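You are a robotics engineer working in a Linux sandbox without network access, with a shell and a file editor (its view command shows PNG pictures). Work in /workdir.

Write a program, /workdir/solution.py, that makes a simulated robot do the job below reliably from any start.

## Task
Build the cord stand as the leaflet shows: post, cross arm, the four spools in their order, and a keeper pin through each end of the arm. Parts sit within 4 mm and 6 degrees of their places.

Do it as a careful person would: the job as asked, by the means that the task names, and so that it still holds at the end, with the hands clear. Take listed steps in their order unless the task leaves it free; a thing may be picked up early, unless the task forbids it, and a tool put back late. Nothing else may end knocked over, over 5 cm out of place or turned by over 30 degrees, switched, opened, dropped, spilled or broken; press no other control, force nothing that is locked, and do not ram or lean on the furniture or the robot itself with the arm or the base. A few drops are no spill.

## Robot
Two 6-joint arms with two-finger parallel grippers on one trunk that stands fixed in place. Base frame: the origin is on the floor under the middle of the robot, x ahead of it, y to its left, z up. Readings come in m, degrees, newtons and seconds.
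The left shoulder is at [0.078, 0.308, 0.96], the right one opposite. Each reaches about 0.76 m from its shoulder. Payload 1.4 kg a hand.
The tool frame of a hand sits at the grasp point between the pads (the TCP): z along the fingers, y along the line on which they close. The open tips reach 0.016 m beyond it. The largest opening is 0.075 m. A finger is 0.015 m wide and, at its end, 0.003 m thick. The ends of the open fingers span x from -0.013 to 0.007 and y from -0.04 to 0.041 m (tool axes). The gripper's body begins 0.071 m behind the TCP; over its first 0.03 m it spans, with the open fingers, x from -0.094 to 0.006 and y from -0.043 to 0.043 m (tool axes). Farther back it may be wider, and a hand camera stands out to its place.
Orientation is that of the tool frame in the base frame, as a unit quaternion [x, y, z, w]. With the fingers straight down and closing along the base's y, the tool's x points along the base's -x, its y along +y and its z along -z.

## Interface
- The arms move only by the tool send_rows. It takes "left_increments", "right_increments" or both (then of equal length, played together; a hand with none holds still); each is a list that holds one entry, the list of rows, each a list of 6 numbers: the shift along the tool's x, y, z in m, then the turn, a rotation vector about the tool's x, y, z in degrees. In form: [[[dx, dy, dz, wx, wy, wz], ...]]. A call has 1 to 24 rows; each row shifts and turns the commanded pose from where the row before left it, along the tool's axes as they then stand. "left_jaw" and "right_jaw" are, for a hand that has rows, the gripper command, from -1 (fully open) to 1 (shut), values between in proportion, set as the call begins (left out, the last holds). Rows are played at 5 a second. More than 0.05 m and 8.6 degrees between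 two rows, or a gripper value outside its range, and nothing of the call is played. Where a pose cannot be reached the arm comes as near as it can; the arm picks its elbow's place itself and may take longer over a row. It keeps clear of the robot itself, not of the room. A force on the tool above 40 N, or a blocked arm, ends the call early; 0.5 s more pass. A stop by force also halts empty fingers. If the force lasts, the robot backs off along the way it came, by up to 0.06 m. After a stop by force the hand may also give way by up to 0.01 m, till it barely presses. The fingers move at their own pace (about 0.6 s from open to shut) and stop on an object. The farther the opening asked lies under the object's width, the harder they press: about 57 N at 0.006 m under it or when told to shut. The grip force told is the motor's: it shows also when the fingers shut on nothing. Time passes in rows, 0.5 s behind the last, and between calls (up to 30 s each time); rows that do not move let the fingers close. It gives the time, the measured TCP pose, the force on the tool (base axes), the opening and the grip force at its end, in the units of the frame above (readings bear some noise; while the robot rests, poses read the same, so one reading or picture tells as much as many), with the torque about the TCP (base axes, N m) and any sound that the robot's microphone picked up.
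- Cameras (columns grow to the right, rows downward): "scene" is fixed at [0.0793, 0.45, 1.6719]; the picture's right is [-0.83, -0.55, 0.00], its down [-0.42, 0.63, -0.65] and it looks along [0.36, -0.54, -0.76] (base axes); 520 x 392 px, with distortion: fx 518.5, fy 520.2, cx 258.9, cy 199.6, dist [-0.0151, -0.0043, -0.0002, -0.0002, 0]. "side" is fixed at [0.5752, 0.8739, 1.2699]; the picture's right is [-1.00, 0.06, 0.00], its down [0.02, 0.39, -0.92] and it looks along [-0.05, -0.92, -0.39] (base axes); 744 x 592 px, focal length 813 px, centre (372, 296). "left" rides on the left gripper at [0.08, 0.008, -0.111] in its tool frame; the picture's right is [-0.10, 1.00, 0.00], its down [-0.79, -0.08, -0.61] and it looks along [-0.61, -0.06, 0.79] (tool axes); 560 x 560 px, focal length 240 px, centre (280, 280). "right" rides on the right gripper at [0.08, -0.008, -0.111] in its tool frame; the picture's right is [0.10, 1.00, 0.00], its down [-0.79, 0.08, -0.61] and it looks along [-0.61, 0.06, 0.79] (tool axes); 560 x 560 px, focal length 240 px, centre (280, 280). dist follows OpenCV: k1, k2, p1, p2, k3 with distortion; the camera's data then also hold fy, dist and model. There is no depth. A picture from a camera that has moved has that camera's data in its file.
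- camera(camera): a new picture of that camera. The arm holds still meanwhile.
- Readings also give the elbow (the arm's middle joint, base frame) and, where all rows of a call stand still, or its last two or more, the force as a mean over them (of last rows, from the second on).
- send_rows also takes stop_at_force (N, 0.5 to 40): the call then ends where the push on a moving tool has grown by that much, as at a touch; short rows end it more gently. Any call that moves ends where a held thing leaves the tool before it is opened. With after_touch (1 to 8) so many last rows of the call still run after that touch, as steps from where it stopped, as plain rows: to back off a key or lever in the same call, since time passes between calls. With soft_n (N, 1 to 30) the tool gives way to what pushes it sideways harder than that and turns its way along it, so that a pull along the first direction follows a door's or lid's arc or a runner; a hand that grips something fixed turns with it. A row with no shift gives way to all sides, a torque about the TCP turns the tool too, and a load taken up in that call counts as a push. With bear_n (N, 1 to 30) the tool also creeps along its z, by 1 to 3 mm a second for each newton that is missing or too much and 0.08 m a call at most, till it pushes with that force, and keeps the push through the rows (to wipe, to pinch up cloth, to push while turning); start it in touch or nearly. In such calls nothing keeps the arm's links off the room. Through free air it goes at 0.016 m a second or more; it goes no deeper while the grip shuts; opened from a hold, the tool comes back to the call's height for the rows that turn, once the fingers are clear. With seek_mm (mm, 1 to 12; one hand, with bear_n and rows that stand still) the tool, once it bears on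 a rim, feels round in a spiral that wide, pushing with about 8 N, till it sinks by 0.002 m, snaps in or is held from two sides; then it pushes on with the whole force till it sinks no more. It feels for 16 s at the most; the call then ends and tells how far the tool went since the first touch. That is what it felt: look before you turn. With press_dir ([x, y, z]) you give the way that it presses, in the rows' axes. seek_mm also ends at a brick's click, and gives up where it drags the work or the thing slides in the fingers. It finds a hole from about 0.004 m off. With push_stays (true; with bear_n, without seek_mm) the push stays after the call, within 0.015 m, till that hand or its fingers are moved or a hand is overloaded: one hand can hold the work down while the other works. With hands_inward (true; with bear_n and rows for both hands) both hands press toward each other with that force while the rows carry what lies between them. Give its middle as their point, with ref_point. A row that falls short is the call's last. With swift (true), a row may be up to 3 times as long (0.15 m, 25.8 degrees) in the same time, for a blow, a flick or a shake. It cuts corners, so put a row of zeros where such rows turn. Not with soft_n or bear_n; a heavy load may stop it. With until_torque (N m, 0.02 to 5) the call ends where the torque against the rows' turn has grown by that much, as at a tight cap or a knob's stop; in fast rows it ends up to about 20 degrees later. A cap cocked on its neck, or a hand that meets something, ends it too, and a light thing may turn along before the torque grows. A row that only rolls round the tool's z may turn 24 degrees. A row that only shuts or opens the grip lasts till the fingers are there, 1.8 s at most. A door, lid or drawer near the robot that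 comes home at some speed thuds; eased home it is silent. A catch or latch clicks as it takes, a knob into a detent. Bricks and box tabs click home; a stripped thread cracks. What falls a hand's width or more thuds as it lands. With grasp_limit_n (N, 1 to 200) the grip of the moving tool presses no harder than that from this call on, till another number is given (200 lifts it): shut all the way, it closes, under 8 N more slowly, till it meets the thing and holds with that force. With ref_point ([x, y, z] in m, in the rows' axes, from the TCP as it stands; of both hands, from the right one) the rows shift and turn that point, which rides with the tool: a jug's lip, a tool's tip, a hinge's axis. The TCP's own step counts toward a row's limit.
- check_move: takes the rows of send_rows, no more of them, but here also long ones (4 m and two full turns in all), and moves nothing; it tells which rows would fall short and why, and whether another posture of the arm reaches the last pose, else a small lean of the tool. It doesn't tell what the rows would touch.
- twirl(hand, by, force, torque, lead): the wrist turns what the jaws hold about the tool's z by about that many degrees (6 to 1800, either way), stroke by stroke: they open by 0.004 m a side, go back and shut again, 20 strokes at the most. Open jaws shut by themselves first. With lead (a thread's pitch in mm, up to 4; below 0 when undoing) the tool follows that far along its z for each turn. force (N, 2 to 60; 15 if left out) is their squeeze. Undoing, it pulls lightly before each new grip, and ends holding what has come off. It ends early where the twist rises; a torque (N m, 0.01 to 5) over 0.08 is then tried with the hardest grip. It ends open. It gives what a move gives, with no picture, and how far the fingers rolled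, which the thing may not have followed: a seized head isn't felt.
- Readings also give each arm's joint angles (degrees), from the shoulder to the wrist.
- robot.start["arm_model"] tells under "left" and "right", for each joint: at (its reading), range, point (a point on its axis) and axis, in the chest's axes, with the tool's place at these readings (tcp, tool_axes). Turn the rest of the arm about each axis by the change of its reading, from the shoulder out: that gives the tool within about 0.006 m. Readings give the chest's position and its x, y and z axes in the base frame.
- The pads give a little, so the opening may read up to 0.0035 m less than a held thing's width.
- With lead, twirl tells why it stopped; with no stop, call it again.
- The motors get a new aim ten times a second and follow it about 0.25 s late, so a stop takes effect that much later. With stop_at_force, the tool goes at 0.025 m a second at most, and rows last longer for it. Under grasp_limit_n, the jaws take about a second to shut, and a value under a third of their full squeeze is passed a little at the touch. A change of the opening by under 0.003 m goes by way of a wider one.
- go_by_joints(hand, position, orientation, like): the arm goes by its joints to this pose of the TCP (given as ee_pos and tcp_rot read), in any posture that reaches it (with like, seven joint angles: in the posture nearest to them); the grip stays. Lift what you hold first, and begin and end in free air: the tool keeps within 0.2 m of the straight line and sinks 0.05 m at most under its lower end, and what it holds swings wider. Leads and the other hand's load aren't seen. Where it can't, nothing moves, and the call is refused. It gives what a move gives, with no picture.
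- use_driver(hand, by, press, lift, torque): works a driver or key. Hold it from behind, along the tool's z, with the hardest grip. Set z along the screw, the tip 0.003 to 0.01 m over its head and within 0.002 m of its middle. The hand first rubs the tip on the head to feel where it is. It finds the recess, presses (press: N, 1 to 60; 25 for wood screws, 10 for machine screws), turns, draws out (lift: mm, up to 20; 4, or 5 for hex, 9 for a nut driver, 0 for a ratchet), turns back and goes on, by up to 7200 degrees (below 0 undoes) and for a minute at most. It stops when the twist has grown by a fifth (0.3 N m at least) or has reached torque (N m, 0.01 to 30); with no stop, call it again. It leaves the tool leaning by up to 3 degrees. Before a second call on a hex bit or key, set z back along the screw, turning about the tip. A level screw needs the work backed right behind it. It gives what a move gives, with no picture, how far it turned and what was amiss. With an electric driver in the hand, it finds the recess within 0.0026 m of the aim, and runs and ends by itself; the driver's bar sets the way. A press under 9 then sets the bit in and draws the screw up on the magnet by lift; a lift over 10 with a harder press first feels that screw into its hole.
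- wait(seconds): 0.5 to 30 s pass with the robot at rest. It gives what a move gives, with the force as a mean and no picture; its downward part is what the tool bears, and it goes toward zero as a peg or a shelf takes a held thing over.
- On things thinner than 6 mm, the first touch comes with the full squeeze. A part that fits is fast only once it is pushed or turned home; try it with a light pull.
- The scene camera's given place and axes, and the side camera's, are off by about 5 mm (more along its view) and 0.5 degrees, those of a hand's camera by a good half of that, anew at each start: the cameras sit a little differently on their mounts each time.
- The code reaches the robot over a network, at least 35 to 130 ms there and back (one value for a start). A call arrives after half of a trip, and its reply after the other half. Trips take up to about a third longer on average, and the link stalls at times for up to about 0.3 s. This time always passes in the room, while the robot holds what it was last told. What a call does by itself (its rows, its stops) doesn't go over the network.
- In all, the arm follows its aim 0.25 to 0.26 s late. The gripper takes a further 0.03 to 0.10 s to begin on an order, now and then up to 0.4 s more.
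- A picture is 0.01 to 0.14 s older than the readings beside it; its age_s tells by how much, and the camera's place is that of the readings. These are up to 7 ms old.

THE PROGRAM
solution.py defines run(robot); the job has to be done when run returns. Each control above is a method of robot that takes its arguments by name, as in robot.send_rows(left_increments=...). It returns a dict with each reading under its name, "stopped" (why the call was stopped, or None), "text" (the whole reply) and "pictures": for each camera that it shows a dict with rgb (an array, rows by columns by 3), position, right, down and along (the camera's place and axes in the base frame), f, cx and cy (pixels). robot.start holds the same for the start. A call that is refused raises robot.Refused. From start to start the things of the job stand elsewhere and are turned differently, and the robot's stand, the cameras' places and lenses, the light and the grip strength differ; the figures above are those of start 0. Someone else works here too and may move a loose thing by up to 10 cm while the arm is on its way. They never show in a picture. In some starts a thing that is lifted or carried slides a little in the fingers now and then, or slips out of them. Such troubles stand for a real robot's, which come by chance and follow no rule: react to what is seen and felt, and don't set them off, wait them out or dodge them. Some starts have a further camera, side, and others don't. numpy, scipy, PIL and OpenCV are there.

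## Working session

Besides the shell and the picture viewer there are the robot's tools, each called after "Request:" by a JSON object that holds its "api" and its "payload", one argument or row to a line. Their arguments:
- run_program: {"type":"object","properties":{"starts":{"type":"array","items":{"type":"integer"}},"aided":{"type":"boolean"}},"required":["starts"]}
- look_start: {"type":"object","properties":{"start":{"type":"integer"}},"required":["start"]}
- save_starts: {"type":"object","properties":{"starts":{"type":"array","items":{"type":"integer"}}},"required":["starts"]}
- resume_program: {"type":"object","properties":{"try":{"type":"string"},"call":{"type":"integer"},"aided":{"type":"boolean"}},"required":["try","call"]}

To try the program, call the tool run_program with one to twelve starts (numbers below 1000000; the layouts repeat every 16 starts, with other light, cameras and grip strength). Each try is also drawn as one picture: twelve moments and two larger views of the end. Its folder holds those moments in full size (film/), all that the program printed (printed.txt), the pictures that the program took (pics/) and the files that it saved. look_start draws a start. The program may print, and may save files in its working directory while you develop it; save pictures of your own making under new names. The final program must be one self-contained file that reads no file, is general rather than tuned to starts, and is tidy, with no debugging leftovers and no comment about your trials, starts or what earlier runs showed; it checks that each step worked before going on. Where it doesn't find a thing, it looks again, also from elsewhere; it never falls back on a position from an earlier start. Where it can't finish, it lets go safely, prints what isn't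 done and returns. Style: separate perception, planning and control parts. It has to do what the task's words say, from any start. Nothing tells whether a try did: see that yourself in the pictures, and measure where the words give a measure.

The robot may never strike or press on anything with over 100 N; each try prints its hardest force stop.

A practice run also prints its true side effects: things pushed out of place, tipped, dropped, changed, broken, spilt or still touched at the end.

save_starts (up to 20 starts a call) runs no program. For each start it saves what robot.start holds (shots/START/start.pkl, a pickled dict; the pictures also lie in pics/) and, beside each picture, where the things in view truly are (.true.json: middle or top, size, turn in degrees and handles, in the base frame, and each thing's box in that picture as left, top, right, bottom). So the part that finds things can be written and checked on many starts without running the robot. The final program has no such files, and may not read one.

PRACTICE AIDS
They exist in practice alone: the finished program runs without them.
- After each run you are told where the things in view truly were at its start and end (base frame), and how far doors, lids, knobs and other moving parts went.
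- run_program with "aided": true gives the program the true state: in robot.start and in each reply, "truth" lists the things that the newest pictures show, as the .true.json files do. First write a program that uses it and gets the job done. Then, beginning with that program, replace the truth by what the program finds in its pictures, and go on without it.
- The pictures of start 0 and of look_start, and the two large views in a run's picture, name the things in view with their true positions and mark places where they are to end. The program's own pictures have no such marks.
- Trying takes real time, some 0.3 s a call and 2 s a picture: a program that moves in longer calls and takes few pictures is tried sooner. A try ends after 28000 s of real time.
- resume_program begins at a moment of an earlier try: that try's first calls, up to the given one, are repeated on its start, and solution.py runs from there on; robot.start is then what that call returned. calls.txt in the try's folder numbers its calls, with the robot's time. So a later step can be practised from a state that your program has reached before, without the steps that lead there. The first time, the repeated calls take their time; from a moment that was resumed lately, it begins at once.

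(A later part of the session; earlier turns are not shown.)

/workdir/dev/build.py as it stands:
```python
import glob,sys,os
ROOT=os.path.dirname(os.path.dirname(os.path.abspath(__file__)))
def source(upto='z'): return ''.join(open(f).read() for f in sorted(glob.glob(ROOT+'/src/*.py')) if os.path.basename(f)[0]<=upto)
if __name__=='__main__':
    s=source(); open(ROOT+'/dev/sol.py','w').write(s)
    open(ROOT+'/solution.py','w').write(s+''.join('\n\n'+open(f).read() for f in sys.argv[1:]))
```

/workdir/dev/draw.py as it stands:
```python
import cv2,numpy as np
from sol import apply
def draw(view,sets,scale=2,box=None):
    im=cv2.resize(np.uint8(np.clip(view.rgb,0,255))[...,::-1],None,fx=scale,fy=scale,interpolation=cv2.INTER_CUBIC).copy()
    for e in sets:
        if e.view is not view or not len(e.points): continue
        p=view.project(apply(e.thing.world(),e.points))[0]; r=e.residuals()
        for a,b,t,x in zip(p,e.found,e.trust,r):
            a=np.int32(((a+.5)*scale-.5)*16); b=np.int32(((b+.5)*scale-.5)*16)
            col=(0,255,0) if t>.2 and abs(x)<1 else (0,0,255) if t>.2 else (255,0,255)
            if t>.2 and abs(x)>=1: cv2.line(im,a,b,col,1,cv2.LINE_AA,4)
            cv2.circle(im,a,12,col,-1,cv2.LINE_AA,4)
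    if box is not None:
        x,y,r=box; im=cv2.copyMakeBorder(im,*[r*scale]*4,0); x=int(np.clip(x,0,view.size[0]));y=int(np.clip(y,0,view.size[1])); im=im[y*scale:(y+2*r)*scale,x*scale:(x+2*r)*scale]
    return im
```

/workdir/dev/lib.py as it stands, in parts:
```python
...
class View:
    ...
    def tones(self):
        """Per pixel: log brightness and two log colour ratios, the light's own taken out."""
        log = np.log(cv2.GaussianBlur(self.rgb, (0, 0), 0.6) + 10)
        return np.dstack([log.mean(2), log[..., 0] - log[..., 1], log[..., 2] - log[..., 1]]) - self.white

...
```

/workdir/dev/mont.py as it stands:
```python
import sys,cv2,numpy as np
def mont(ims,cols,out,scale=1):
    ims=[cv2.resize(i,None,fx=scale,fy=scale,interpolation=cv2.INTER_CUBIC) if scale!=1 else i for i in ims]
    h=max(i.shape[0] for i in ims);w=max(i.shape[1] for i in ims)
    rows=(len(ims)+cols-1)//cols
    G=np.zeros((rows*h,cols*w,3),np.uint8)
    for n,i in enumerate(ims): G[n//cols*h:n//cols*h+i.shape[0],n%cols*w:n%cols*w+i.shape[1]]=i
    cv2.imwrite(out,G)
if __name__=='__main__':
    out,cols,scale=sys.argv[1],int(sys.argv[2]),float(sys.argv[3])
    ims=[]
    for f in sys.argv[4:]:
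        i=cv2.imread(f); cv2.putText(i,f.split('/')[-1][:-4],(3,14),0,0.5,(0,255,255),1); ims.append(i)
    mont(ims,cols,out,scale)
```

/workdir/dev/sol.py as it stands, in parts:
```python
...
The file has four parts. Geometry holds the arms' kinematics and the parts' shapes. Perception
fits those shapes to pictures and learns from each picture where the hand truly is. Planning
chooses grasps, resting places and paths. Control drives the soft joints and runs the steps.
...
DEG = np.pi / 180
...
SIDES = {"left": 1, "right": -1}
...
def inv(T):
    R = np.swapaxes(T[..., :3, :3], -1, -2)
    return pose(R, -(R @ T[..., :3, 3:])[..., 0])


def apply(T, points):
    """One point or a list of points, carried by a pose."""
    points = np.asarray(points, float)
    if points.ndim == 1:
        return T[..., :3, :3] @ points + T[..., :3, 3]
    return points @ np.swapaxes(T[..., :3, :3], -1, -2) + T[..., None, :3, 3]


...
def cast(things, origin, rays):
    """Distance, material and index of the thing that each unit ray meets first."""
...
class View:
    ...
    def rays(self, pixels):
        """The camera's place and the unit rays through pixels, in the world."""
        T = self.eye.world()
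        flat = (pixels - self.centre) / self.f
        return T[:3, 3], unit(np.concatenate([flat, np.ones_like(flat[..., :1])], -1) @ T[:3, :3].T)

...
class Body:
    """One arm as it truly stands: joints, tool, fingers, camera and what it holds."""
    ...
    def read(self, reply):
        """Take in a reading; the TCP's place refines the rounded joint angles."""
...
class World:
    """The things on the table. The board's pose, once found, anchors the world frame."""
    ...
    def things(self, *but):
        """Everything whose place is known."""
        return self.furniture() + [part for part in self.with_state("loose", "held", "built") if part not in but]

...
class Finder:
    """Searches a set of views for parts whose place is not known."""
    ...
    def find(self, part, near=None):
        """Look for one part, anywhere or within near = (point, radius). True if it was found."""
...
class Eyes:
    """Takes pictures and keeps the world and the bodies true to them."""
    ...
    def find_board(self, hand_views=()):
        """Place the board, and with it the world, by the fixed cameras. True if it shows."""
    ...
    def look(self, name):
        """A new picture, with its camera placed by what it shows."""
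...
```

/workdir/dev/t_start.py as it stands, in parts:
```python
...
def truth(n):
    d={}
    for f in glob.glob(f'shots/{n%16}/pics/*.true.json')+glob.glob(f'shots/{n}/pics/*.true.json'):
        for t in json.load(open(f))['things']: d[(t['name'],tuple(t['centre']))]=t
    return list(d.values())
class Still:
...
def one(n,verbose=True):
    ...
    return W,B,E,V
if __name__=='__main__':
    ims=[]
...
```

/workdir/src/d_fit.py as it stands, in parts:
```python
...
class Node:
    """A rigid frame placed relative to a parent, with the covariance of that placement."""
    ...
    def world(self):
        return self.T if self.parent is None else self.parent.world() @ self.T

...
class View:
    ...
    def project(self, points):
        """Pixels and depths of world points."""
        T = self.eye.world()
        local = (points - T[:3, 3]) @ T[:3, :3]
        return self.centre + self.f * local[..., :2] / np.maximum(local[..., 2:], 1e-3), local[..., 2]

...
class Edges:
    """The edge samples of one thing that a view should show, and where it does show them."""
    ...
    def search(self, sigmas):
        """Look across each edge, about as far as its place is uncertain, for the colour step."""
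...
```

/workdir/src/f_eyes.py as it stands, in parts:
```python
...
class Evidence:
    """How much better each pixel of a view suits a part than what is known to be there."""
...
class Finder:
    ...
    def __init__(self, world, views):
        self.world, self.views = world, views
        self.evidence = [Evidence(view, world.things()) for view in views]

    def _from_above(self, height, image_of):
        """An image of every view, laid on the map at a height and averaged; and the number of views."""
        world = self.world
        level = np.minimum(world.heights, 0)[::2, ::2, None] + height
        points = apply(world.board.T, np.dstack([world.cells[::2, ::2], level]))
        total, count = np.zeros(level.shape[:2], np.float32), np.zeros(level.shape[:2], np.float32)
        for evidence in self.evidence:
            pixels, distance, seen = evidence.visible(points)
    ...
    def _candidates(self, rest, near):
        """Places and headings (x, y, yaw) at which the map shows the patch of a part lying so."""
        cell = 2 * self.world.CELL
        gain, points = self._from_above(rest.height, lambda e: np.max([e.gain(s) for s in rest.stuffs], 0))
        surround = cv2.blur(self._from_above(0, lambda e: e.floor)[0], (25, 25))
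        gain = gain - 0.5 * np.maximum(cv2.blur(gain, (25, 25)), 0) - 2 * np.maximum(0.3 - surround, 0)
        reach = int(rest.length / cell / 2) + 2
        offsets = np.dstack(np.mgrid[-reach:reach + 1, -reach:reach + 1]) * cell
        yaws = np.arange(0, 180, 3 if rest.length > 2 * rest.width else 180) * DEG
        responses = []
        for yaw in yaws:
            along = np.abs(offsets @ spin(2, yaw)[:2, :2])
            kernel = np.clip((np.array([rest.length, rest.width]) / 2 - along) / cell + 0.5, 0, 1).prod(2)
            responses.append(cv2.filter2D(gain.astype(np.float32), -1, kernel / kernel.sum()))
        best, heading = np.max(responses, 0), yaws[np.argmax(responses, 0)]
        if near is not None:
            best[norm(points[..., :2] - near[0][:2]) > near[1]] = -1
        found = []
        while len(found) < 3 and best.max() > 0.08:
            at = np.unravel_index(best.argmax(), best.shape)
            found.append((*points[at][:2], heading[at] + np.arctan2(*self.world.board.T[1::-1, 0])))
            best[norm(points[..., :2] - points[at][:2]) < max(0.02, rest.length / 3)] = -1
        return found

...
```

```bash
cd /workdir; cat shots/1/pics/*scene.true.json | head -c 2500; ls shots/1/pics; export OMP_NUM_THREADS=1; (python dev/t_start.py 0 2 3 4 5 6 7 > /tmp/a.txt &  python dev/t_start.py 8 9 10 11 12 13 14 15 > /tmp/b.txt; wait); cut -c1-260 /tmp/a.txt /tmp/b.txt
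```

```text
{"time_s": 0.0, "things": [{"name": "stand post", "centre": [0.4, -0.175, 0.811], "size": [0.022, 0.022, 0.124], "yaw": -90.0, "tilt": 0, "foot_top_z": [0.749, 0.873], "box": [268, 125, 279, 161]}, {"name": "cross arm", "centre": [0.527, -0.272, 0.768], "size": [0.248, 0.034, 0.038], "yaw": -85.0, "tilt": 0, "foot_top_z": [0.749, 0.787], "box": [214, 86, 229, 164]}, {"name": "black cord spool", "centre": [0.328, -0.045, 0.764], "size": [0.04, 0.048, 0.048], "yaw": 109.0, "tilt": 0, "foot_top_z": [0.74, 0.788], "box": [292, 190, 319, 216]}, {"name": "red cord spool", "centre": [0.309, 0.096, 0.764], "size": [0.04, 0.048, 0.048], "yaw": -125.0, "tilt": 0, "foot_top_z": [0.74, 0.788], "box": [304, 247, 333, 277]}, {"name": "green cord spool", "centre": [0.572, 0.036, 0.773], "size": [0.04, 0.048, 0.048], "yaw": -27.0, "tilt": 0, "foot_top_z": [0.749, 0.797], "box": [180, 220, 208, 248]}, {"name": "blue cord spool", "centre": [0.345, 0.257, 0.769], "size": [0.04, 0.048, 0.048], "yaw": 22.0, "tilt": 15, "foot_top_z": [0.739, 0.798], "box": [290, 324, 322, 355]}, {"name": "keeper pin", "centre": [0.423, -0.221, 0.756], "size": [0.013, 0.013, 0.038], "yaw": 45.0, "tilt": 90, "foot_top_z": [0.749, 0.762], "box": [256, 138, 268, 148]}, {"name": "keeper pin", "centre": [0.319, -0.268, 0.759], "size": [0.013, 0.013, 0.038], "yaw": 45.0, "tilt": 0, "foot_top_z": [0.74, 0.778], "box": [302, 122, 307, 129]}, {"name": "stand foot", "centre": [0.435, -0.025, 0.767], "size": [0.17, 0.12, 0.036], "yaw": -90.0, "tilt": 0, "foot_top_z": [0.749, 0.785], "box": [231, 181, 286, 249]}, {"name": "blue work board", "centre": [0.475, -0.025, 0.756], "size": [0.68, 0.24, 0.033], "yaw": -90.0, "tilt": 0, "foot_top_z": [0.74, 0.773], "box": [172, 102, 301, 374]}]}000_left.json
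000_left.png
000_left.true.json
000_right.json
000_right.png
000_right.true.json
000_scene.json
000_scene.png
000_scene.true.json
000_side.json
000_side.png
000_side.true.json
8 True [ 5.45  3.13 -0.63  0.    0.    0.02] 2.4 [(0.92, 1532), (0.95, 2126), (0.91, 2026), (0.8, 974)] 3.5
    cross arm False [-617.46   82.04 -739.12] 2.9 [array([   0.14,    0.38, 1802.27,   -0.01,   51.66]), array([   0.19,    0.42, 1570.8 ,   -0.  ,   50.91]), array([   0.11,    0.37, 1695.55,    0.  ,   50.49]), array([   0.21,    0.41, 1171.26,   -0.  ,   33
    time 15.2
9 True [4.94 4.36 0.16 0.   0.   0.13] 2.1 [(0.85, 1202), (0.92, 2014), (0.88, 2193), (0.8, 1337)] 3.1
    cross arm False [-491.13  217.64 -748.91] 3.0 [array([   0.16,    0.61, 1637.49,    0.  ,   74.39]), array([   0.13,    0.55, 1549.63,   -0.  ,   71.47]), array([   0.15,    0.49, 1538.69,    0.  ,   67.76]), array([   0.2 ,    0.32, 1666.34,    0.  ,   47
    keeper pin False [-305.13  183.64 -770.66] 0.6 [array([  0.67,  -0.03, 212.46,   0.01,   1.68]), array([  0.2 ,  -0.68, 189.11,   0.01, -12.21]), array([  0.31,   0.34, 104.42,  -0.  ,   4.11]), array([  0.79,   0.17, 247.74,  -0.  ,   3.2 ]), array([  0.2
    time 14.1
10 True [-2.74  3.36 -2.63  0.    0.    0.41] 2.0 [(0.86, 1498), (0.34, 989), (0.92, 1452), (0.75, 745)] 3.4
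    cross arm False [-618.81   49.38 -746.12] 2.8 [array([  0.21,   0.46, 814.13,  -0.  ,  38.07]), array([  0.21,   0.43, 893.13,   0.  ,  37.73]), array([  0.14,   0.45, 820.42,   0.  ,  37.34]), array([  0.26,   0.19, 727.73,   0.  ,  15.37])]
    keeper pin False [-465.81  109.38 -763.87] 0.9 [array([  0.11,  -0.6 , 167.98,   0.01,  -8.17]), array([  0.17,  -0.52, 169.7 ,   0.01,  -6.4 ]), array([  0.8 ,   0.08, 120.79,  -0.  ,   1.52]), array([  0.23,   0.08, 144.78,   0.  ,   1.26]), array([  0.0
    time 14.7
11 True [-2.66 36.04 26.99  0.    0.   -0.16] 2.0 [(0.89, 957), (0.91, 1340), (0.93, 1121), (0.81, 812)] 2.9
    cross arm False [-664.44  218.53 -771.74] 2.7 [array([  0.1 ,   0.45, 382.09,  -0.  ,  19.48]), array([  0.21,   0.21, 699.12,  -0.  ,  12.84]), array([  0.14,   0.19, 611.94,  -0.  ,  11.11]), array([  0.22,   0.09, 499.36,   0.  ,   9.06])]
    keeper pin False [-377.44  174.53 -797.49] 0.6 [array([  0.12,  -0.71, 104.57,   0.01,  -7.12]), array([  0.23,  -0.56, 123.17,   0.01,  -5.26]), array([  0.92,  -0.11, 263.29,  -0.  ,  -1.96]), array([  0.79,  -0.21, 253.94,  -0.  ,  -4.08])]
    keeper pin False [-377.44  174.53 -797.49] 0.5 [array([  0.12,  -0.71, 104.57,   0.01,  -7.12]), array([  0.23,  -0.56, 123.17,   0.01,  -5.26]), array([  0.92,  -0.11, 263.29,  -0.  ,  -1.96]), array([  0.79,  -0.21, 253.94,  -0.  ,  -4.08]), array([  0.1
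    time 13.2
12 True [ 6.76  7.33 -0.67  0.    0.   -0.17] 2.0 [(0.86, 1409), (0.91, 2007), (0.85, 2261), (0.77, 1275)] 3.1
    cross arm False [-566.51   -1.63 -744.08] 3.0 [array([   0.14,    0.43, 1489.22,   -0.  ,   62.78]), array([   0.2 ,    0.42, 1334.  ,   -0.  ,   61.68]), array([   0.17,    0.43, 1421.41,   -0.  ,   58.57]), array([   0.26,    0.47, 1164.34,   -0.  ,   48
    blue spool False [-431.51  -83.63 -755.33] 0.9 [array([  0.16,   0.53, 503.57,  -0.  ,  38.41]), array([  0.13,   0.58, 354.91,   0.  ,  32.09]), array([  0.17,   0.56, 292.77,   0.  ,  31.07]), array([  0.12,   0.48, 363.63,  -0.  ,  21.32])]
    keeper pin False [-306.51  205.37 -769.83] 1.1 [array([  0.18,  -0.75, 132.44,   0.01, -10.69]), array([  0.18,  -0.76, 146.81,   0.01, -11.67]), array([  0.87,   0.25, 213.71,   0.  ,   6.12]), array([  0.01,   0.27, 166.  ,  -0.  ,   6.11]), array([  0.1
    time 14.4
13 True [ 3.86  5.99  1.3   0.    0.   -0.23] 1.9 [(0.9, 1310), (0.94, 2023), (0.93, 1825), (0.86, 1237)] 2.9
    cross arm False [-636.94  132.1  -741.05] 2.7 [array([   0.17,    0.41, 1346.96,    0.  ,   53.83]), array([   0.19,    0.37, 1481.62,    0.01,   51.34]), array([  0.19,   0.53, 843.25,  -0.  ,  37.35]), array([   0.16,    0.16, 1101.04,    0.  ,   25.7 ])
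    blue spool False [-478.94   17.1  -757.3 ] 0.9 [array([  0.01,   0.43, 779.12,   0.  ,  33.8 ]), array([  0.01,   0.37, 706.93,   0.  ,  30.63]), array([  0.01,   0.26, 751.31,   0.  ,  22.87]), array([  0.01,   0.26, 768.3 ,  -0.  ,  22.57])]
    time 14.2
14 True [ 3.16  0.11 -4.34  0.    0.   -0.08] 1.9 [(0.89, 1498), (0.95, 2240), (0.88, 2012), (0.79, 1116)] 2.9
    cross arm False [-574.13   66.3  -735.41] 2.8 [array([   0.15,    0.55, 1272.39,    0.  ,   54.35]), array([   0.17,    0.49, 1114.46,    0.  ,   47.78]), array([   0.13,    0.42, 1188.07,    0.  ,   45.48]), array([   0.2 ,    0.42, 1254.77,   -0.  ,   43
    time 14.8
15 True [ 8.14 12.77 10.33  0.    0.   -0.15] 1.8 [(0.88, 1613), (0.96, 2212), (0.92, 1949), (0.78, 1018)] 2.8
    cross arm False [-577.44  322.07 -754.08] 2.8 [array([   0.18,    0.46, 1892.72,    0.  ,   65.23]), array([   0.15,    0.44, 1682.89,   -0.  ,   64.14]), array([   0.13,    0.3 , 1359.66,   -0.  ,   33.81]), array([   0.08,    0.31, 1519.08,   -0.01,   33
    keeper pin False [-390.44  256.07 -777.83] 1.2 [array([  0.21,  -0.82, 170.24,   0.01, -14.39]), array([  0.2 ,  -0.66, 132.36,   0.01, -10.01]), array([  0.85,   0.26, 188.81,   0.  ,   8.78]), array([  0.18,   0.31, 175.5 ,   0.  ,   7.66]), array([  0.1
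    time 14.3Traceback (most recent call last):
  File "/workdir/dev/t_start.py", line 32, in <module>
    W,B,E,V=one(n)
            ~~~^^^
  File "/workdir/dev/t_start.py", line 16, in one
    T=truth(n); foot=[t for t in T if 'foot' in t['name']][0]['centre']; bt=np.array([foot[0]+.04,foot[1],.749])
                     ~~~~~~~~~~~~~~~~~~~~~~~~~~~~~~~~~~~~~^^^
IndexError: list index out of range
```

```bash
cd /workdir; ls shots/0/pics shots/2/pics; python - <<'E'
import sys; sys.path.insert(0,'dev')
from t_start import *
for n in (0,2,3,4,5): print(n,[t['name'] for t in truth(n)])
W,B,E,V=one(1,False)
ims=[]
for l in [l for l in Finder.log if l[0]=='cross arm'][:2]:
    T=l[-1]; print(apply(T,W.arm.shape.centre),T[:3,:3])
    nd=Node(T,None,W.arm.shape)
    for v in V:
        e=Edges(v,nd,W.things()+[nd]); e.search(np.ones(len(e.points))*2)
        p=v.project(apply(T,W.arm.shape.centre)[None])[0][0]
        ims.append(draw(v,[e],3,(p[0],p[1],75)))
mont(ims,4,'v/a.png',1)
E
```

```text
shots/0/pics:
000_left.json
000_left.png
000_left.true.json
000_right.json
000_right.png
000_right.true.json
000_scene.json
000_scene.png
000_scene.true.json
000_side.json
000_side.png
000_side.true.json

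shots/2/pics:
000_left.json
000_left.png
000_left.true.json
000_right.json
000_right.png
000_right.true.json
000_scene.json
000_scene.png
000_scene.true.json
000_side.json
000_side.png
000_side.true.json
0 ['stand post', 'cross arm', 'black cord spool', 'red cord spool', 'green cord spool', 'blue cord spool', 'keeper pin', 'keeper pin']
2 ['stand post', 'cross arm', 'black cord spool', 'red cord spool', 'green cord spool', 'blue cord spool', 'keeper pin', 'keeper pin', 'stand foot', 'blue work board']
3 ['stand post', 'cross arm', 'black cord spool', 'red cord spool', 'green cord spool', 'blue cord spool', 'keeper pin', 'keeper pin', 'stand foot', 'blue work board']
4 ['stand post', 'cross arm', 'black cord spool', 'red cord spool', 'green cord spool', 'blue cord spool', 'keeper pin', 'keeper pin', 'stand foot', 'blue work board']
5 ['stand post', 'cross arm', 'black cord spool', 'red cord spool', 'green cord spool', 'blue cord spool', 'keeper pin', 'keeper pin', 'stand foot', 'blue work board']
1 True [ 7.01 -2.29 -0.39  0.    0.   -0.  ] 1.9 [(0.94, 1711), (0.96, 1934), (0.91, 1453), (0.87, 1225)] 2.9
    time 15.4
[ 0.24 -0.11  0.76] [[ 0.06 -0.98  0.2 ]
 [ 0.99  0.08  0.1 ]
 [-0.11  0.19  0.98]]
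[ 0.23 -0.14  0.76] [[ 0.09  0.23  0.97]
 [ 1.    0.01 -0.1 ]
 [-0.03  0.97 -0.23]]
```

View /workdir/v/a.png

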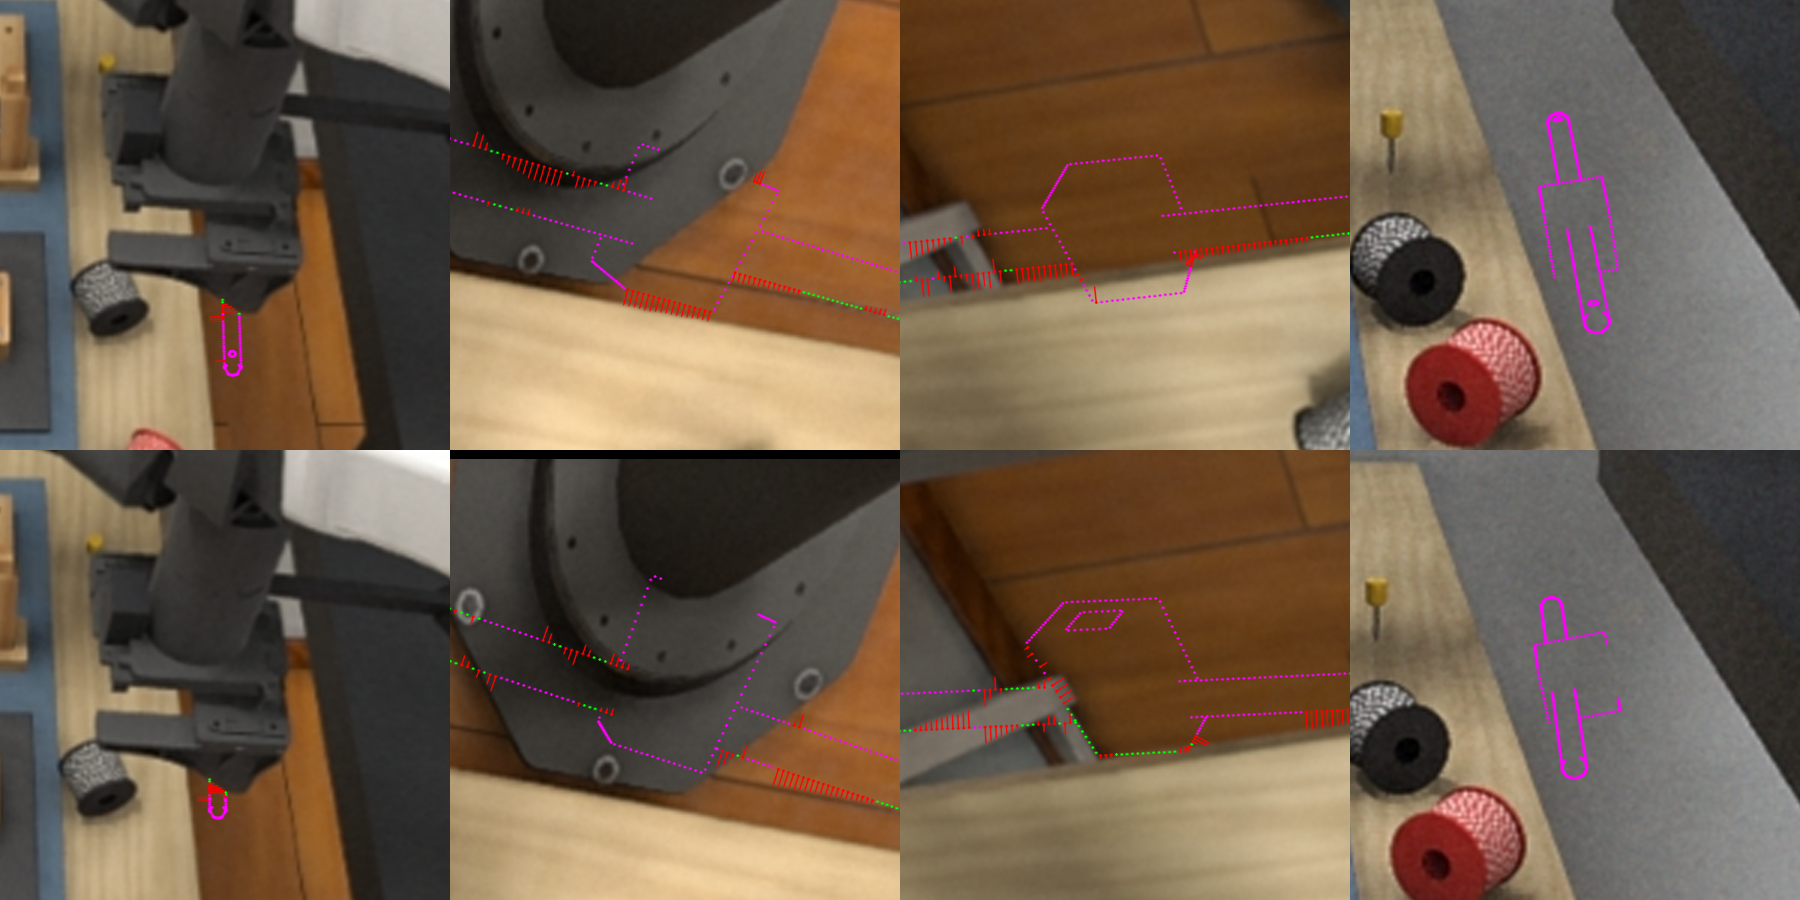

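```bash
cd /workdir; python - <<'E'
p='src/f_eyes.py'; s=open(p).read()
s=s.replace('''        self.evidence = [Evidence(view, world.things()) for view in views]

    def _from_above(''','''        self.evidence = [Evidence(view, world.things()) for view in views]
        floor = (self._from_above(0, lambda e: e.floor)[0] > 0.55).astype(np.uint8)
        _, labels, stats, _ = cv2.connectedComponentsWithStats(cv2.morphologyEx(floor, cv2.MORPH_OPEN, np.ones((5, 5))))
        self.on_table = np.zeros_like(floor)
        if len(stats) > 1:
            largest = cv2.findNonZero(np.uint8(labels == 1 + stats[1:, cv2.CC_STAT_AREA].argmax()))
            cv2.fillConvexPoly(self.on_table, cv2.convexHull(largest), 1)

    def _from_above(''')
s=s.replace('''        surround = cv2.blur(self._from_above(0, lambda e: e.floor)[0], (25, 25))
        gain = gain - 0.5 * np.maximum(cv2.blur(gain, (25, 25)), 0) - 2 * np.maximum(0.3 - surround, 0)
''','''        gain = np.where(self.on_table, gain - 0.5 * np.maximum(cv2.blur(gain, (25, 25)), 0), -0.5)
''')
open(p,'w').write(s)
p='dev/t_start.py'; s=open(p).read()
s=s.replace("glob.glob(f'shots/{n%16}/pics/*.true.json')+","glob.glob(f'shots/{n%16+16}/pics/*.true.json')+glob.glob(f'shots/{n%16}/pics/*.true.json')+")
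open(p,'w').write(s)
E
python dev/build.py; export OMP_NUM_THREADS=1; (python dev/t_start.py 0 2 3 4 5 6 7 > /tmp/a.txt &  python dev/t_start.py 8 9 10 11 12 13 14 15 > /tmp/b.txt; wait); cut -c1-230 /tmp/a.txt /tmp/b.txt | sed 's/array//g; s/  */ /g'
```

```text
0 True [ 0.48 6.34 9.83 0. 0. -0.33] 2.5 [(0.93, 1516), (0.79, 615), (0.47, 570), (0.87, 1701)] 4.0
 cross arm False [-635.87 187.61 -758.58] 2.9 [([ 0.31, 0.04, 729.95, -0. , 7.38]), ([ 0.24, 0.05, 776.49, 0. , 6.53]), ([ 0.23, 0.04, 724.4 , -0. , 5.95]), ([ 0.25, 0.06, 671.72, 
 keeper pin True [13.65 16.1 -0.89] 1.3 [([ 0.11, -0.66, 83.69, 0.01, -6.04]), ([ 0.31, -0.6 , 52.47, 0.01, -2.53]), ([ 0.01, 0.18, 243.61, 0. , 4.11]), ([ 0.06, 0.15, 249.06, 0. , 3.88]),
 time 15.8
2 True [ 5.42 -12.29 -1.62 0. 0. -0.22] 2.2 [(0.88, 1336), (0.95, 1379), (0.92, 2024), (0.82, 1552)] 3.4
 cross arm False [-316.37 133.45 -738.13] 2.9 [([ 0.18, 0.4 , 956.06, -0. , 30.2 ]), ([ 0.14, 0.3 , 954. , 0. , 26.46]), ([ 0.15, 0.29, 1094.45, -0. , 24.95]), ([ 0.09, 0.32, 11
 keeper pin False [-334.37 -37.55 -768.88] 0.4 [([ 0.15, -0.67, 151.84, 0.01, -9.15]), ([ 0.2 , -0.59, 141.28, 0.01, -7.81]), ([ 0.88, 0.02, 186.83, -0. , 0.57])]
 keeper pin False [-334.37 -37.55 -768.88] 0.3 [([ 0.15, -0.67, 151.84, 0.01, -9.15]), ([ 0.2 , -0.59, 141.28, 0.01, -7.81]), ([ 0.88, 0.02, 186.83, -0. , 0.57]), ([ 0.15, -0.67, 151.84, 
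 time 13.7
3 True [ 4.74 6.14 -1.34 0. 0. 0.35] 2.2 [(0.87, 1506), (0.94, 2180), (0.94, 2149), (0.84, 1281)] 3.4
 cross arm False [-538.92 93.46 -747.41] 3.0 [([ 0.11, 0.5 , 1320.79, 0. , 60.19]), ([ 0.13, 0.59, 1089.62, 0. , 50.11]), ([ 0.11, 0.57, 1003.11, 0. , 48.42]), ([ 0.14, 
 time 16.2
4 True [9.56 7.98 1.28 0. 0. 0.16] 2.1 [(0.88, 1184), (0.84, 1068), (0.91, 2172), (0.79, 965)] 3.2
 cross arm False [-564.66 78.26 -748.03] 3.0 [([ 0.15, 0.47, 933.32, 0.01, 40.83]), ([ 0.07, 0.61, 992.69, 0.01, 40.08]), ([ 0.16, 0.46, 911.07, -0. , 37.4 ]), ([ 0.09, 0.51, 1029.02
 blue spool False [-434.66 -31.74 -757.28] 1.0 [([ 0.03, 0.53, 402.08, 0. , 29.8 ]), ([ 0.02, 0.56, 334.22, 0. , 29.53]), ([ 0.05, 0.5 , 460.35, -0. , 25.87]), ([ 0.02, 0.48, 422.39, 
 keeper pin False [-262.66 259.26 -771.78] 1.2 [([ 0.3 , -0.62, 138.79, 0.01, -7.9 ]), ([ 0.18, -0.78, 128.27, 0.01, -10.62]), ([ 0.02, 0.24, 177.12, 0. , 5.46]), ([ 0. , 0.28, 138.59, 
 keeper pin False [-262.66 259.26 -771.78] 1.1 [([ 0.3 , -0.62, 138.79, 0.01, -7.9 ]), ([ 0.18, -0.78, 128.27, 0.01, -10.62]), ([ 0.02, 0.24, 177.12, 0. , 5.46]), ([ 0. , 0.28, 138.59, 
 time 14.7
5 True [0.69 4.26 6.95 0. 0. 0.02] 2.2 [(0.9, 1592), (0.9, 1914), (0.91, 1217), (0.86, 1354)] 3.3
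 cross arm False [-615.64 148.93 -751.7 ] 3.0 [([ 0.09, 0.34, 1658.31, -0. , 47.21]), ([ 0.11, 0.32, 1687.65, -0. , 45.63]), ([ 0.07, 0.29, 1548.69, -0. , 44.72]), ([ 0.13, 
 keeper pin False [-415.64 234.93 -774.45] 0.3 [([ 0.17, -0.8 , 177.05, 0.01, -10.86]), ([ 0.24, -0.75, 119.39, 0.01, -5.74]), ([ 0.78, 0.21, 263.46, 0. , 6.82]), ([ 0.89, -0.07, 214.14, 
 time 13.6
6 True [ 4.32 -7.29 -7.12 0. 0. 0.43] 1.9 [(0.85, 1326), (0.94, 2194), (0.88, 2400), (0.85, 796)] 3.0
 cross arm False [-568.07 270.49 -738.63] 3.0 [([ 0.15, 0.4 , 1154.66, -0.01, 49.21]), ([ 0.18, 0.52, 954.52, -0. , 48.71]), ([ 0.31, 0.2 , 866.72, -0. , 33.44]), ([ 0.39, 0.26, 706.
 black spool False [-562.07 -87.51 -760.88] 1.0 [([ 0.04, 0.98, 692.74, -0. , 82.12]), ([ 0.11, 0.96, 630.56, -0. , 80.37]), ([ 0.1 , 0.97, 592.73, -0. , 79.09]), ([ 0.35, 0.68, 677.23,
 time 15.0
7 True [ 5.63 -1.21 1.89 0. 0. 0.19] 2.0 [(0.82, 1410), (0.83, 650), (0.93, 809), (0.9, 1086)] 2.9
 cross arm False [-667.71 111.97 -746.64] 2.4 [([ 0.14, 0.21, 792.94, 0. , 21.07]), ([ 0.16, 0.22, 784.53, -0. , 20.34]), ([ 0.13, 0.19, 731.76, -0.01, 20.06]), ([ 0.16, 0.11, 811.26, 
 keeper pin True [ 1.3 -14.76 13.04] 0.9 [([ 0.15, -0.68, 103.29, 0.01, -4.37]), ([ 0.13, -0.59, 76.96, 0.01, -1.95]), ([ 0.62, 0.22, 48.05, 0. , 2.09]), ([ 0.83, 0.14, 107.75, 0. , 1.86
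 time 12.5
8 True [ 5.45 3.13 -0.63 0. 0. 0.02] 2.4 [(0.92, 1532), (0.95, 2126), (0.91, 2026), (0.8, 974)] 3.6
 cross arm False [-617.46 82.04 -739.12] 3.1 [([ 0.14, 0.38, 1802.27, -0.01, 51.66]), ([ 0.19, 0.42, 1570.8 , -0. , 50.91]), ([ 0.11, 0.37, 1695.55, 0. , 50.49]), ([ 0.21, 
 time 16.1
9 True [4.94 4.36 0.16 0. 0. 0.13] 2.2 [(0.85, 1202), (0.92, 2014), (0.88, 2193), (0.8, 1337)] 3.3
 cross arm False [-491.13 217.64 -748.91] 3.2 [([ 0.16, 0.61, 1637.49, 0. , 74.39]), ([ 0.13, 0.55, 1549.63, -0. , 71.47]), ([ 0.15, 0.49, 1538.69, 0. , 67.76]), ([ 0.2 , 
 keeper pin False [-305.13 183.64 -770.66] 0.4 [([ 0.67, -0.03, 212.46, 0.01, 1.68]), ([ 0.2 , -0.68, 189.11, 0.01, -12.21]), ([ 0.79, 0.17, 247.74, -0. , 3.2 ]), ([ 0.21, -0.5 , 324.87, 
 time 14.6
10 True [-2.74 3.36 -2.63 0. 0. 0.41] 2.1 [(0.86, 1498), (0.34, 989), (0.92, 1452), (0.75, 745)] 3.6
 cross arm False [-618.81 49.38 -746.12] 3.0 [([ 0.21, 0.43, 893.13, 0. , 37.73]), ([ 0.12, 0.46, 812.86, 0. , 37.57]), ([ 0.23, 0.43, 802.4 , -0.01, 36.71]), ([ 0.26, 0.19, 727.73, 
 keeper pin False [-465.81 109.38 -763.87] 1.1 [([ 0.11, -0.6 , 167.98, 0.01, -8.17]), ([ 0.17, -0.52, 169.7 , 0.01, -6.4 ]), ([ 0.8 , 0.08, 120.79, -0. , 1.52]), ([ 0.03, 0.09, 151.84, 
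 time 15.6
11 True [-2.66 36.04 26.99 0. 0. -0.16] 2.2 [(0.89, 957), (0.91, 1340), (0.93, 1121), (0.81, 812)] 3.3
 cross arm False [-664.44 218.53 -771.74] 2.8 [([ 0.1 , 0.45, 382.09, -0. , 19.48]), ([ 0.19, 0.17, 687.78, -0. , 11.84]), ([ 0.24, 0.17, 611.75, -0. , 10.09]), ([ 0.22, 0.09, 499.36, 
 keeper pin False [-377.44 174.53 -797.49] 0.5 [([ 0.12, -0.71, 104.57, 0.01, -7.12]), ([ 0.23, -0.56, 123.17, 0.01, -5.26]), ([ 0.92, -0.11, 263.29, -0. , -1.96]), ([ 0.79, -0.21, 253.94, 
 keeper pin False [-377.44 174.53 -797.49] 0.5 [([ 0.12, -0.71, 104.57, 0.01, -7.12]), ([ 0.23, -0.56, 123.17, 0.01, -5.26]), ([ 0.92, -0.11, 263.29, -0. , -1.96]), ([ 0.79, -0.21, 253.94, 
 time 13.8
12 True [ 6.76 7.33 -0.67 0. 0. -0.17] 2.2 [(0.86, 1409), (0.91, 2007), (0.85, 2261), (0.77, 1275)] 3.3
 cross arm False [-566.51 -1.63 -744.08] 2.9 [([ 0.14, 0.43, 1489.22, -0. , 62.78]), ([ 0.2 , 0.42, 1334. , -0. , 61.68]), ([ 0.17, 0.43, 1421.41, -0. , 58.57]), ([ 0.26, 
 blue spool False [-431.51 -83.63 -755.33] 0.9 [([ 0.16, 0.53, 503.57, -0. , 38.41]), ([ 0.14, 0.56, 294.72, -0. , 32.17]), ([ 0.04, 0.62, 353.98, 0. , 30.78]), ([ 0.13, 0.49, 362.58, 
 keeper pin False [-306.51 205.37 -769.83] 1.0 [([ 0.18, -0.75, 132.44, 0.01, -10.69]), ([ 0.18, -0.76, 146.81, 0.01, -11.67]), ([ 0.87, 0.25, 213.71, 0. , 6.12]), ([ 0.01, 0.27, 166. , 
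 time 14.4
13 True [ 3.86 5.99 1.3 0. 0. -0.23] 1.9 [(0.9, 1310), (0.94, 2023), (0.93, 1825), (0.86, 1237)] 3.0
 cross arm False [-636.94 132.1 -741.05] 3.0 [([ 0.17, 0.41, 1346.96, 0. , 53.83]), ([ 0.19, 0.37, 1481.62, 0.01, 51.34]), ([ 0.19, 0.53, 843.25, -0. , 37.35]), ([ 0.16, 0.1
 blue spool False [-478.94 17.1 -757.3 ] 0.9 [([ 0.01, 0.45, 865.8 , 0. , 39.29]), ([ 0.02, 0.42, 824.9 , -0. , 39.1 ]), ([ 0.01, 0.46, 731.52, -0. , 37.42]), ([ 0.03, 0.45, 818.39, 
 time 15.2
14 True [ 3.16 0.11 -4.34 0. 0. -0.08] 1.9 [(0.89, 1498), (0.95, 2240), (0.88, 2012), (0.79, 1116)] 2.8
 cross arm False [-574.13 66.3 -735.41] 2.3 [([ 0.15, 0.55, 1272.39, 0. , 54.35]), ([ 0.17, 0.49, 1114.46, 0. , 47.78]), ([ 0.13, 0.42, 1188.07, 0. , 45.48]), ([ 0.2 , 
 time 13.1
15 True [ 8.14 12.77 10.33 0. 0. -0.15] 1.9 [(0.88, 1613), (0.96, 2212), (0.92, 1949), (0.78, 1018)] 2.9
 cross arm False [-576.44 322.07 -754.08] 2.5 [([ 0.18, 0.46, 1892.72, 0. , 65.23]), ([ 0.15, 0.44, 1682.89, -0. , 64.14]), ([ 0.13, 0.3 , 1359.66, -0. , 33.81]), ([ 0.08, 
 time 13.1
```

```bash
cd /workdir; cat > dev/t_label.py <<'E'
# truth-helped fits of start pictures -> labelled colour samples
import sys; sys.path.insert(0,'dev')
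from t_start import *
def helped(n):
    robot=Still(n); W=World(); B={h:Body(robot.start,h) for h in SIDES}; E=Eyes(robot,W,B)
    T=truth(n); foot=[t for t in T if 'foot' in t['name']][0]['centre']; bt=np.array([foot[0]+.04,foot[1],.749])
    E.find_board(); V=[E.look(c) for c in robot.start['pictures']]; V=[v for v in V if v.share>.6 and v.length>400]
    F=Finder(W,V); pins=[t for t in T if 'pin' in t['name']]
    for p in W.parts:
        key={'post':'post','cross arm':'cross','keeper pin':'pin'}.get(p.name,p.name.split()[0])
        tt=[t for t in T if key in t['name']] if key!='pin' else pins[W.pins.index(p):]
        if not tt: continue
        c=apply(W.board.T,np.array(tt[0]['centre'])-bt)
        F._candidates=lambda rest,near:[(c[0],c[1],tt[0]['yaw']*DEG)]
        Finder.log.clear(); ok=F.find(p,(c,.02))
        if not ok: print(n,p.name,[np.array(l[2:7]) for l in Finder.log])
    return W,V
def samples(W,V):
    out=[]
    for k,v in enumerate(V):
        g=np.dstack(np.meshgrid(*[np.arange(n) for n in v.size]))
        d,s,o=cast(W.things()+v.robot,*v.rays(g.reshape(-1,2))); s=s.reshape(g.shape[:2]).astype(np.uint8)
        o_,r=v.rays(g.reshape(-1,2)); P=apply(inv(W.board.T),o_+r*np.nan_to_num(d,posinf=9)[:,None]).reshape(*s.shape,3)
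        s[(s==TABLE)&((P[...,0]<-.18)|(P[...,0]>.25)|(np.abs(P[...,1])>.45))]=ANY
        own=o.reshape(s.shape); s[(s==HAND)&(d.reshape(s.shape)>.16)]=ANY
        plain=cv2.morphologyEx(s,cv2.MORPH_GRADIENT,np.ones((3,3)))==0
        for m in np.unique(s):
            t=v.tones[(s==m)&plain]
            if len(t)>8: out.append((int(m),t[np.random.permutation(len(t))[:400]]))
    return out
if __name__=='__main__':
    R=[]
    for n in map(int,sys.argv[2:]): R+=samples(*helped(n))
    pickle.dump(R,open(sys.argv[1],'wb'))
E
export OMP_NUM_THREADS=1; (python dev/t_label.py v/lab0.pkl $(seq 0 15) > /tmp/a.txt &  python dev/t_label.py v/lab1.pkl $(seq 16 31) > /tmp/b.txt; wait); cut -c1-230 /tmp/a.txt /tmp/b.txt | sed 's/array//g; s/  */ /g'
cat > dev/t_col.py <<'E'
import sys,pickle,glob; sys.path.insert(0,'dev')
from sol import *
R=sum([pickle.load(open(f,'rb')) for f in glob.glob('v/lab*.pkl')],[])
names='ANY TABLE BOARD WOOD PLATE STEEL HOLE YELLOW HAND RED BLACK BLUE GREEN RED_CORD BLACK_CORD BLUE_CORD GREEN_CORD'.split()
ims=[]
for m,nm in enumerate(names):
    t=[x for k,x in R if k==m]
    if not t: continue
    t=np.vstack(t); print(nm,len(t),np.median(t,0).round(2),((np.percentile(t,84,0)-np.percentile(t,16,0))/2).round(2))
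    a=np.histogram2d(t[:,1],t[:,2],100,[[-1.6,1.6],[-1.9,1.3]])[0]; b=np.histogram2d(t[:,0],t[:,2]-t[:,1],100,[[2.3,5.8],[-2.2,2.2]])[0]
    im=np.hstack([a/a.max(),b/b.max()])**.4*255; im=cv2.resize(cv2.applyColorMap(np.uint8(im),cv2.COLORMAP_INFERNO),None,fx=2,fy=2); cv2.putText(im,nm,(5,15),0,.5,(255,255,255)); im[:,200]=255;im[0]=255; ims.append(im)
from mont import mont
mont(ims,4,'v/a.png',1)
E
python dev/t_col.py
```

```text
1 keeper pin [([ 0.49, 0.07, 216.35, -0. , 1.76]), ([ 0.53, 0.05, 214.52, 0. , 1.46]), ([ 0.27, -0.35, 198.12, 0. , -7.14])]
2 keeper pin [([ 0.79, -0.17, 314.97, 0. , -5.75]), ([ 0.17, -0.48, 253. , 0. , -12.88]), ([ 0.19, -0.53, 272.88, -0. , -14.06])]
2 keeper pin [([ 0.88, 0.05, 186.19, 0. , 0.55]), ([ 0.52, -0.09, 169.93, 0. , -3.89]), ([ 0.24, -0.27, 167.16, 0. , -4.12])]
4 keeper pin [([ 0.48, -0.07, 255.33, -0. , -1.34]), ([ 0.45, -0.14, 282.41, -0. , -3.47]), ([ 0.2 , -0.66, 287.43, 0. , -17.1 ])]
4 keeper pin [([ 0.88, -0.17, 149. , -0. , -2.11]), ([ 0.41, -0.25, 152.06, 0. , -4.42]), ([ 0.36, -0.33, 149.17, 0. , -5.55])]
5 keeper pin [([ 0.88, -0.03, 213.63, -0. , -0.51]), ([ 0.45, -0.32, 196.86, 0. , -8.27]), ([ 0.4 , -0.36, 223.24, 0. , -10.03])]
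6 black spool [([ 0.35, 0.7 , 654.64, 0. , 70.1 ]), ([ 0.34, 0.59, 687.22, 0. , 57.63])]
7 keeper pin [([ 0.56, -0.04, 110.85, -0. , 0.04]), ([ 0.51, -0.03, 121.96, -0. , -0.02]), ([ 0.38, -0.3 , 118.98, -0. , -3.37])]
9 keeper pin [([ 0.67, -0.03, 212.46, 0.01, 1.68]), ([ 0.4 , -0.16, 235.02, -0. , -3.21]), ([ 0.52, -0.14, 316.88, 0. , -3.51]), ([ 0.22, -0.6 , 119.47, 0. , -7.55])]
10 keeper pin [([ 0.59, -0.07, 143.74, -0. , -1.3 ]), ([ 0.45, -0.13, 154.45, -0. , -2.03]), ([ 0.28, -0.47, 164.87, 0. , -7.56])]
11 keeper pin [([ 0.78, -0.21, 252.24, -0. , -3.65]), ([ 0.43, -0.21, 250.13, -0. , -7.13]), ([ 0.22, -0.46, 232.7 , 0. , -12.56])]
11 keeper pin [([ 0.92, -0.11, 263.22, -0. , -2.05]), ([ 0.26, -0.37, 242.75, 0. , -9.72]), ([ 0.34, -0.37, 253.39, 0. , -10.85])]
13 keeper pin [([ 0.41, 0.25, 229.44, -0. , 6.52]), ([ 0.49, 0.22, 229.46, 0. , 5.19]), ([ 0.38, -0.03, 259.93, -0. , -0.53])]
14 keeper pin [([ 0.38, -0.02, 316.04, 0. , -0.8 ]), ([ 0.54, -0.07, 295.47, -0. , -1.26]), ([ 0.25, -0.65, 307.31, -0. , -19.95])]
17 keeper pin [([ 0.58, 0.03, 199.5 , 0. , 0.43]), ([ 0.45, 0. , 189.67, -0. , 0.22]), ([ 0.29, -0.42, 214.09, -0. , -10.98])]
17 keeper pin [([ 0.84, -0.09, 256.55, -0. , -1.02]), ([ 0.34, -0.65, 253.48, 0. , -14.19]), ([ 0.17, -0.68, 245.04, 0. , -16.12])]
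19 keeper pin [([ 0.75, -0.24, 203.25, 0. , -3.84]), ([ 0.29, -0.42, 189.16, -0. , -10.4 ]), ([ 0.24, -0.62, 195.68, 0. , -13.24])]
20 keeper pin [([ 0.47, -0.02, 241.62, -0. , 0.08]), ([ 0.53, -0.08, 226.65, -0. , -1.14]), ([ 0.16, -0.47, 233.33, -0. , -9.66])]
20 keeper pin [([ 0.86, -0.17, 156.44, -0. , -2.02]), ([ 0.5 , -0.33, 155.25, 0. , -5.39]), ([ 0.27, -0.42, 155.51, 0. , -7.2 ])]
22 black spool [([ 0.35, 0.68, 685.28, 0. , 65.56]), ([ 0.25, 0.56, 765.56, 0. , 54.59])]
23 keeper pin [([ 0.47, 0.23, 41.16, -0. , 1.74]), ([ 0.18, 0.04, 43.66, -0. , 0.17]), ([ 0.11, -0.19, 69.3 , 0. , -1.73])]
24 keeper pin [([ 0.59, 0.01, 215.14, 0. , 0.23]), ([ 0.56, -0.04, 199.2 , -0. , -0.47]), ([ 0.18, -0.55, 192.51, -0. , -10.92])]
24 keeper pin [([ 0.89, -0.17, 204.01, -0. , -3.03]), ([ 0.43, -0.56, 192.89, 0. , -11.94]), ([ 0.24, -0.62, 202.1 , 0. , -12.59])]
26 keeper pin [([ 0.28, 0.19, 36.36, -0. , 1.42]), ([ 0.42, 0.05, 8.71, -0. , 0.35]), ([ 0.12, -0.11, 10.62, -0. , -0.51])]
26 keeper pin [([ 0.65, -0.02, 145.96, -0. , -0.72]), ([ 0.51, -0.1 , 126.09, -0. , -1.06]), ([ 0.19, -0.26, 132.84, -0. , -3.2 ])]
27 keeper pin [([ 0.83, -0.07, 198.05, -0. , -1.3 ]), ([ 0.51, -0.2 , 217.9 , -0. , -9.67]), ([ 0.39, -0.5 , 196.76, -0. , -12.02])]
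28 keeper pin [([ 0.4 , 0.04, 141.7 , -0. , 1.86]), ([ 0.36, 0.1 , 120.54, -0. , 0.86]), ([ 0.23, -0.37, 137.86, -0. , -3.49])]
30 keeper pin [([ 0.31, -0.07, 295.38, -0. , -1.53]), ([ 0.5 , -0.09, 286.97, -0. , -2. ]), ([ 0.34, -0.35, 305.96, -0. , -13.85])]
ANY 49200 [ 4.92  0.   -0.08] [0.51 0.09 0.14]
TABLE 49200 [ 5.22  0.07 -0.24] [0.1  0.01 0.02]
BOARD 49200 [ 4.88 -0.22  0.13] [0.1  0.02 0.01]
WOOD 49200 [ 4.8   0.19 -0.37] [0.43 0.06 0.08]
PLATE 49200 [ 4.46 -0.04  0.  ] [0.16 0.02 0.02]
STEEL 24174 [ 4.94 -0.04 -0.04] [0.25 0.04 0.06]
YELLOW 4580 [ 4.88  0.14 -1.  ] [0.29 0.04 0.24]
HAND 24000 [ 4.23 -0.04 -0.04] [0.65 0.03 0.03]
RED 26044 [ 4.1   1.07 -0.11] [0.23 0.12 0.06]
BLACK 23460 [ 3.74 -0.01 -0.03] [0.31 0.04 0.06]
BLUE 21856 [ 4.26 -0.48  0.62] [0.29 0.09 0.07]
GREEN 22492 [ 4.09 -0.76 -0.64] [0.25 0.11 0.08]
RED_CORD 31949 [ 5.05  0.46 -0.07] [0.26 0.09 0.02]
BLACK_CORD 29055 [ 4.8  -0.03 -0.04] [0.33 0.02 0.02]
BLUE_CORD 28079 [ 5.12 -0.21  0.28] [0.28 0.05 0.04]
GREEN_CORD 29855 [ 5.05 -0.35 -0.3 ] [0.24 0.06 0.05]
```

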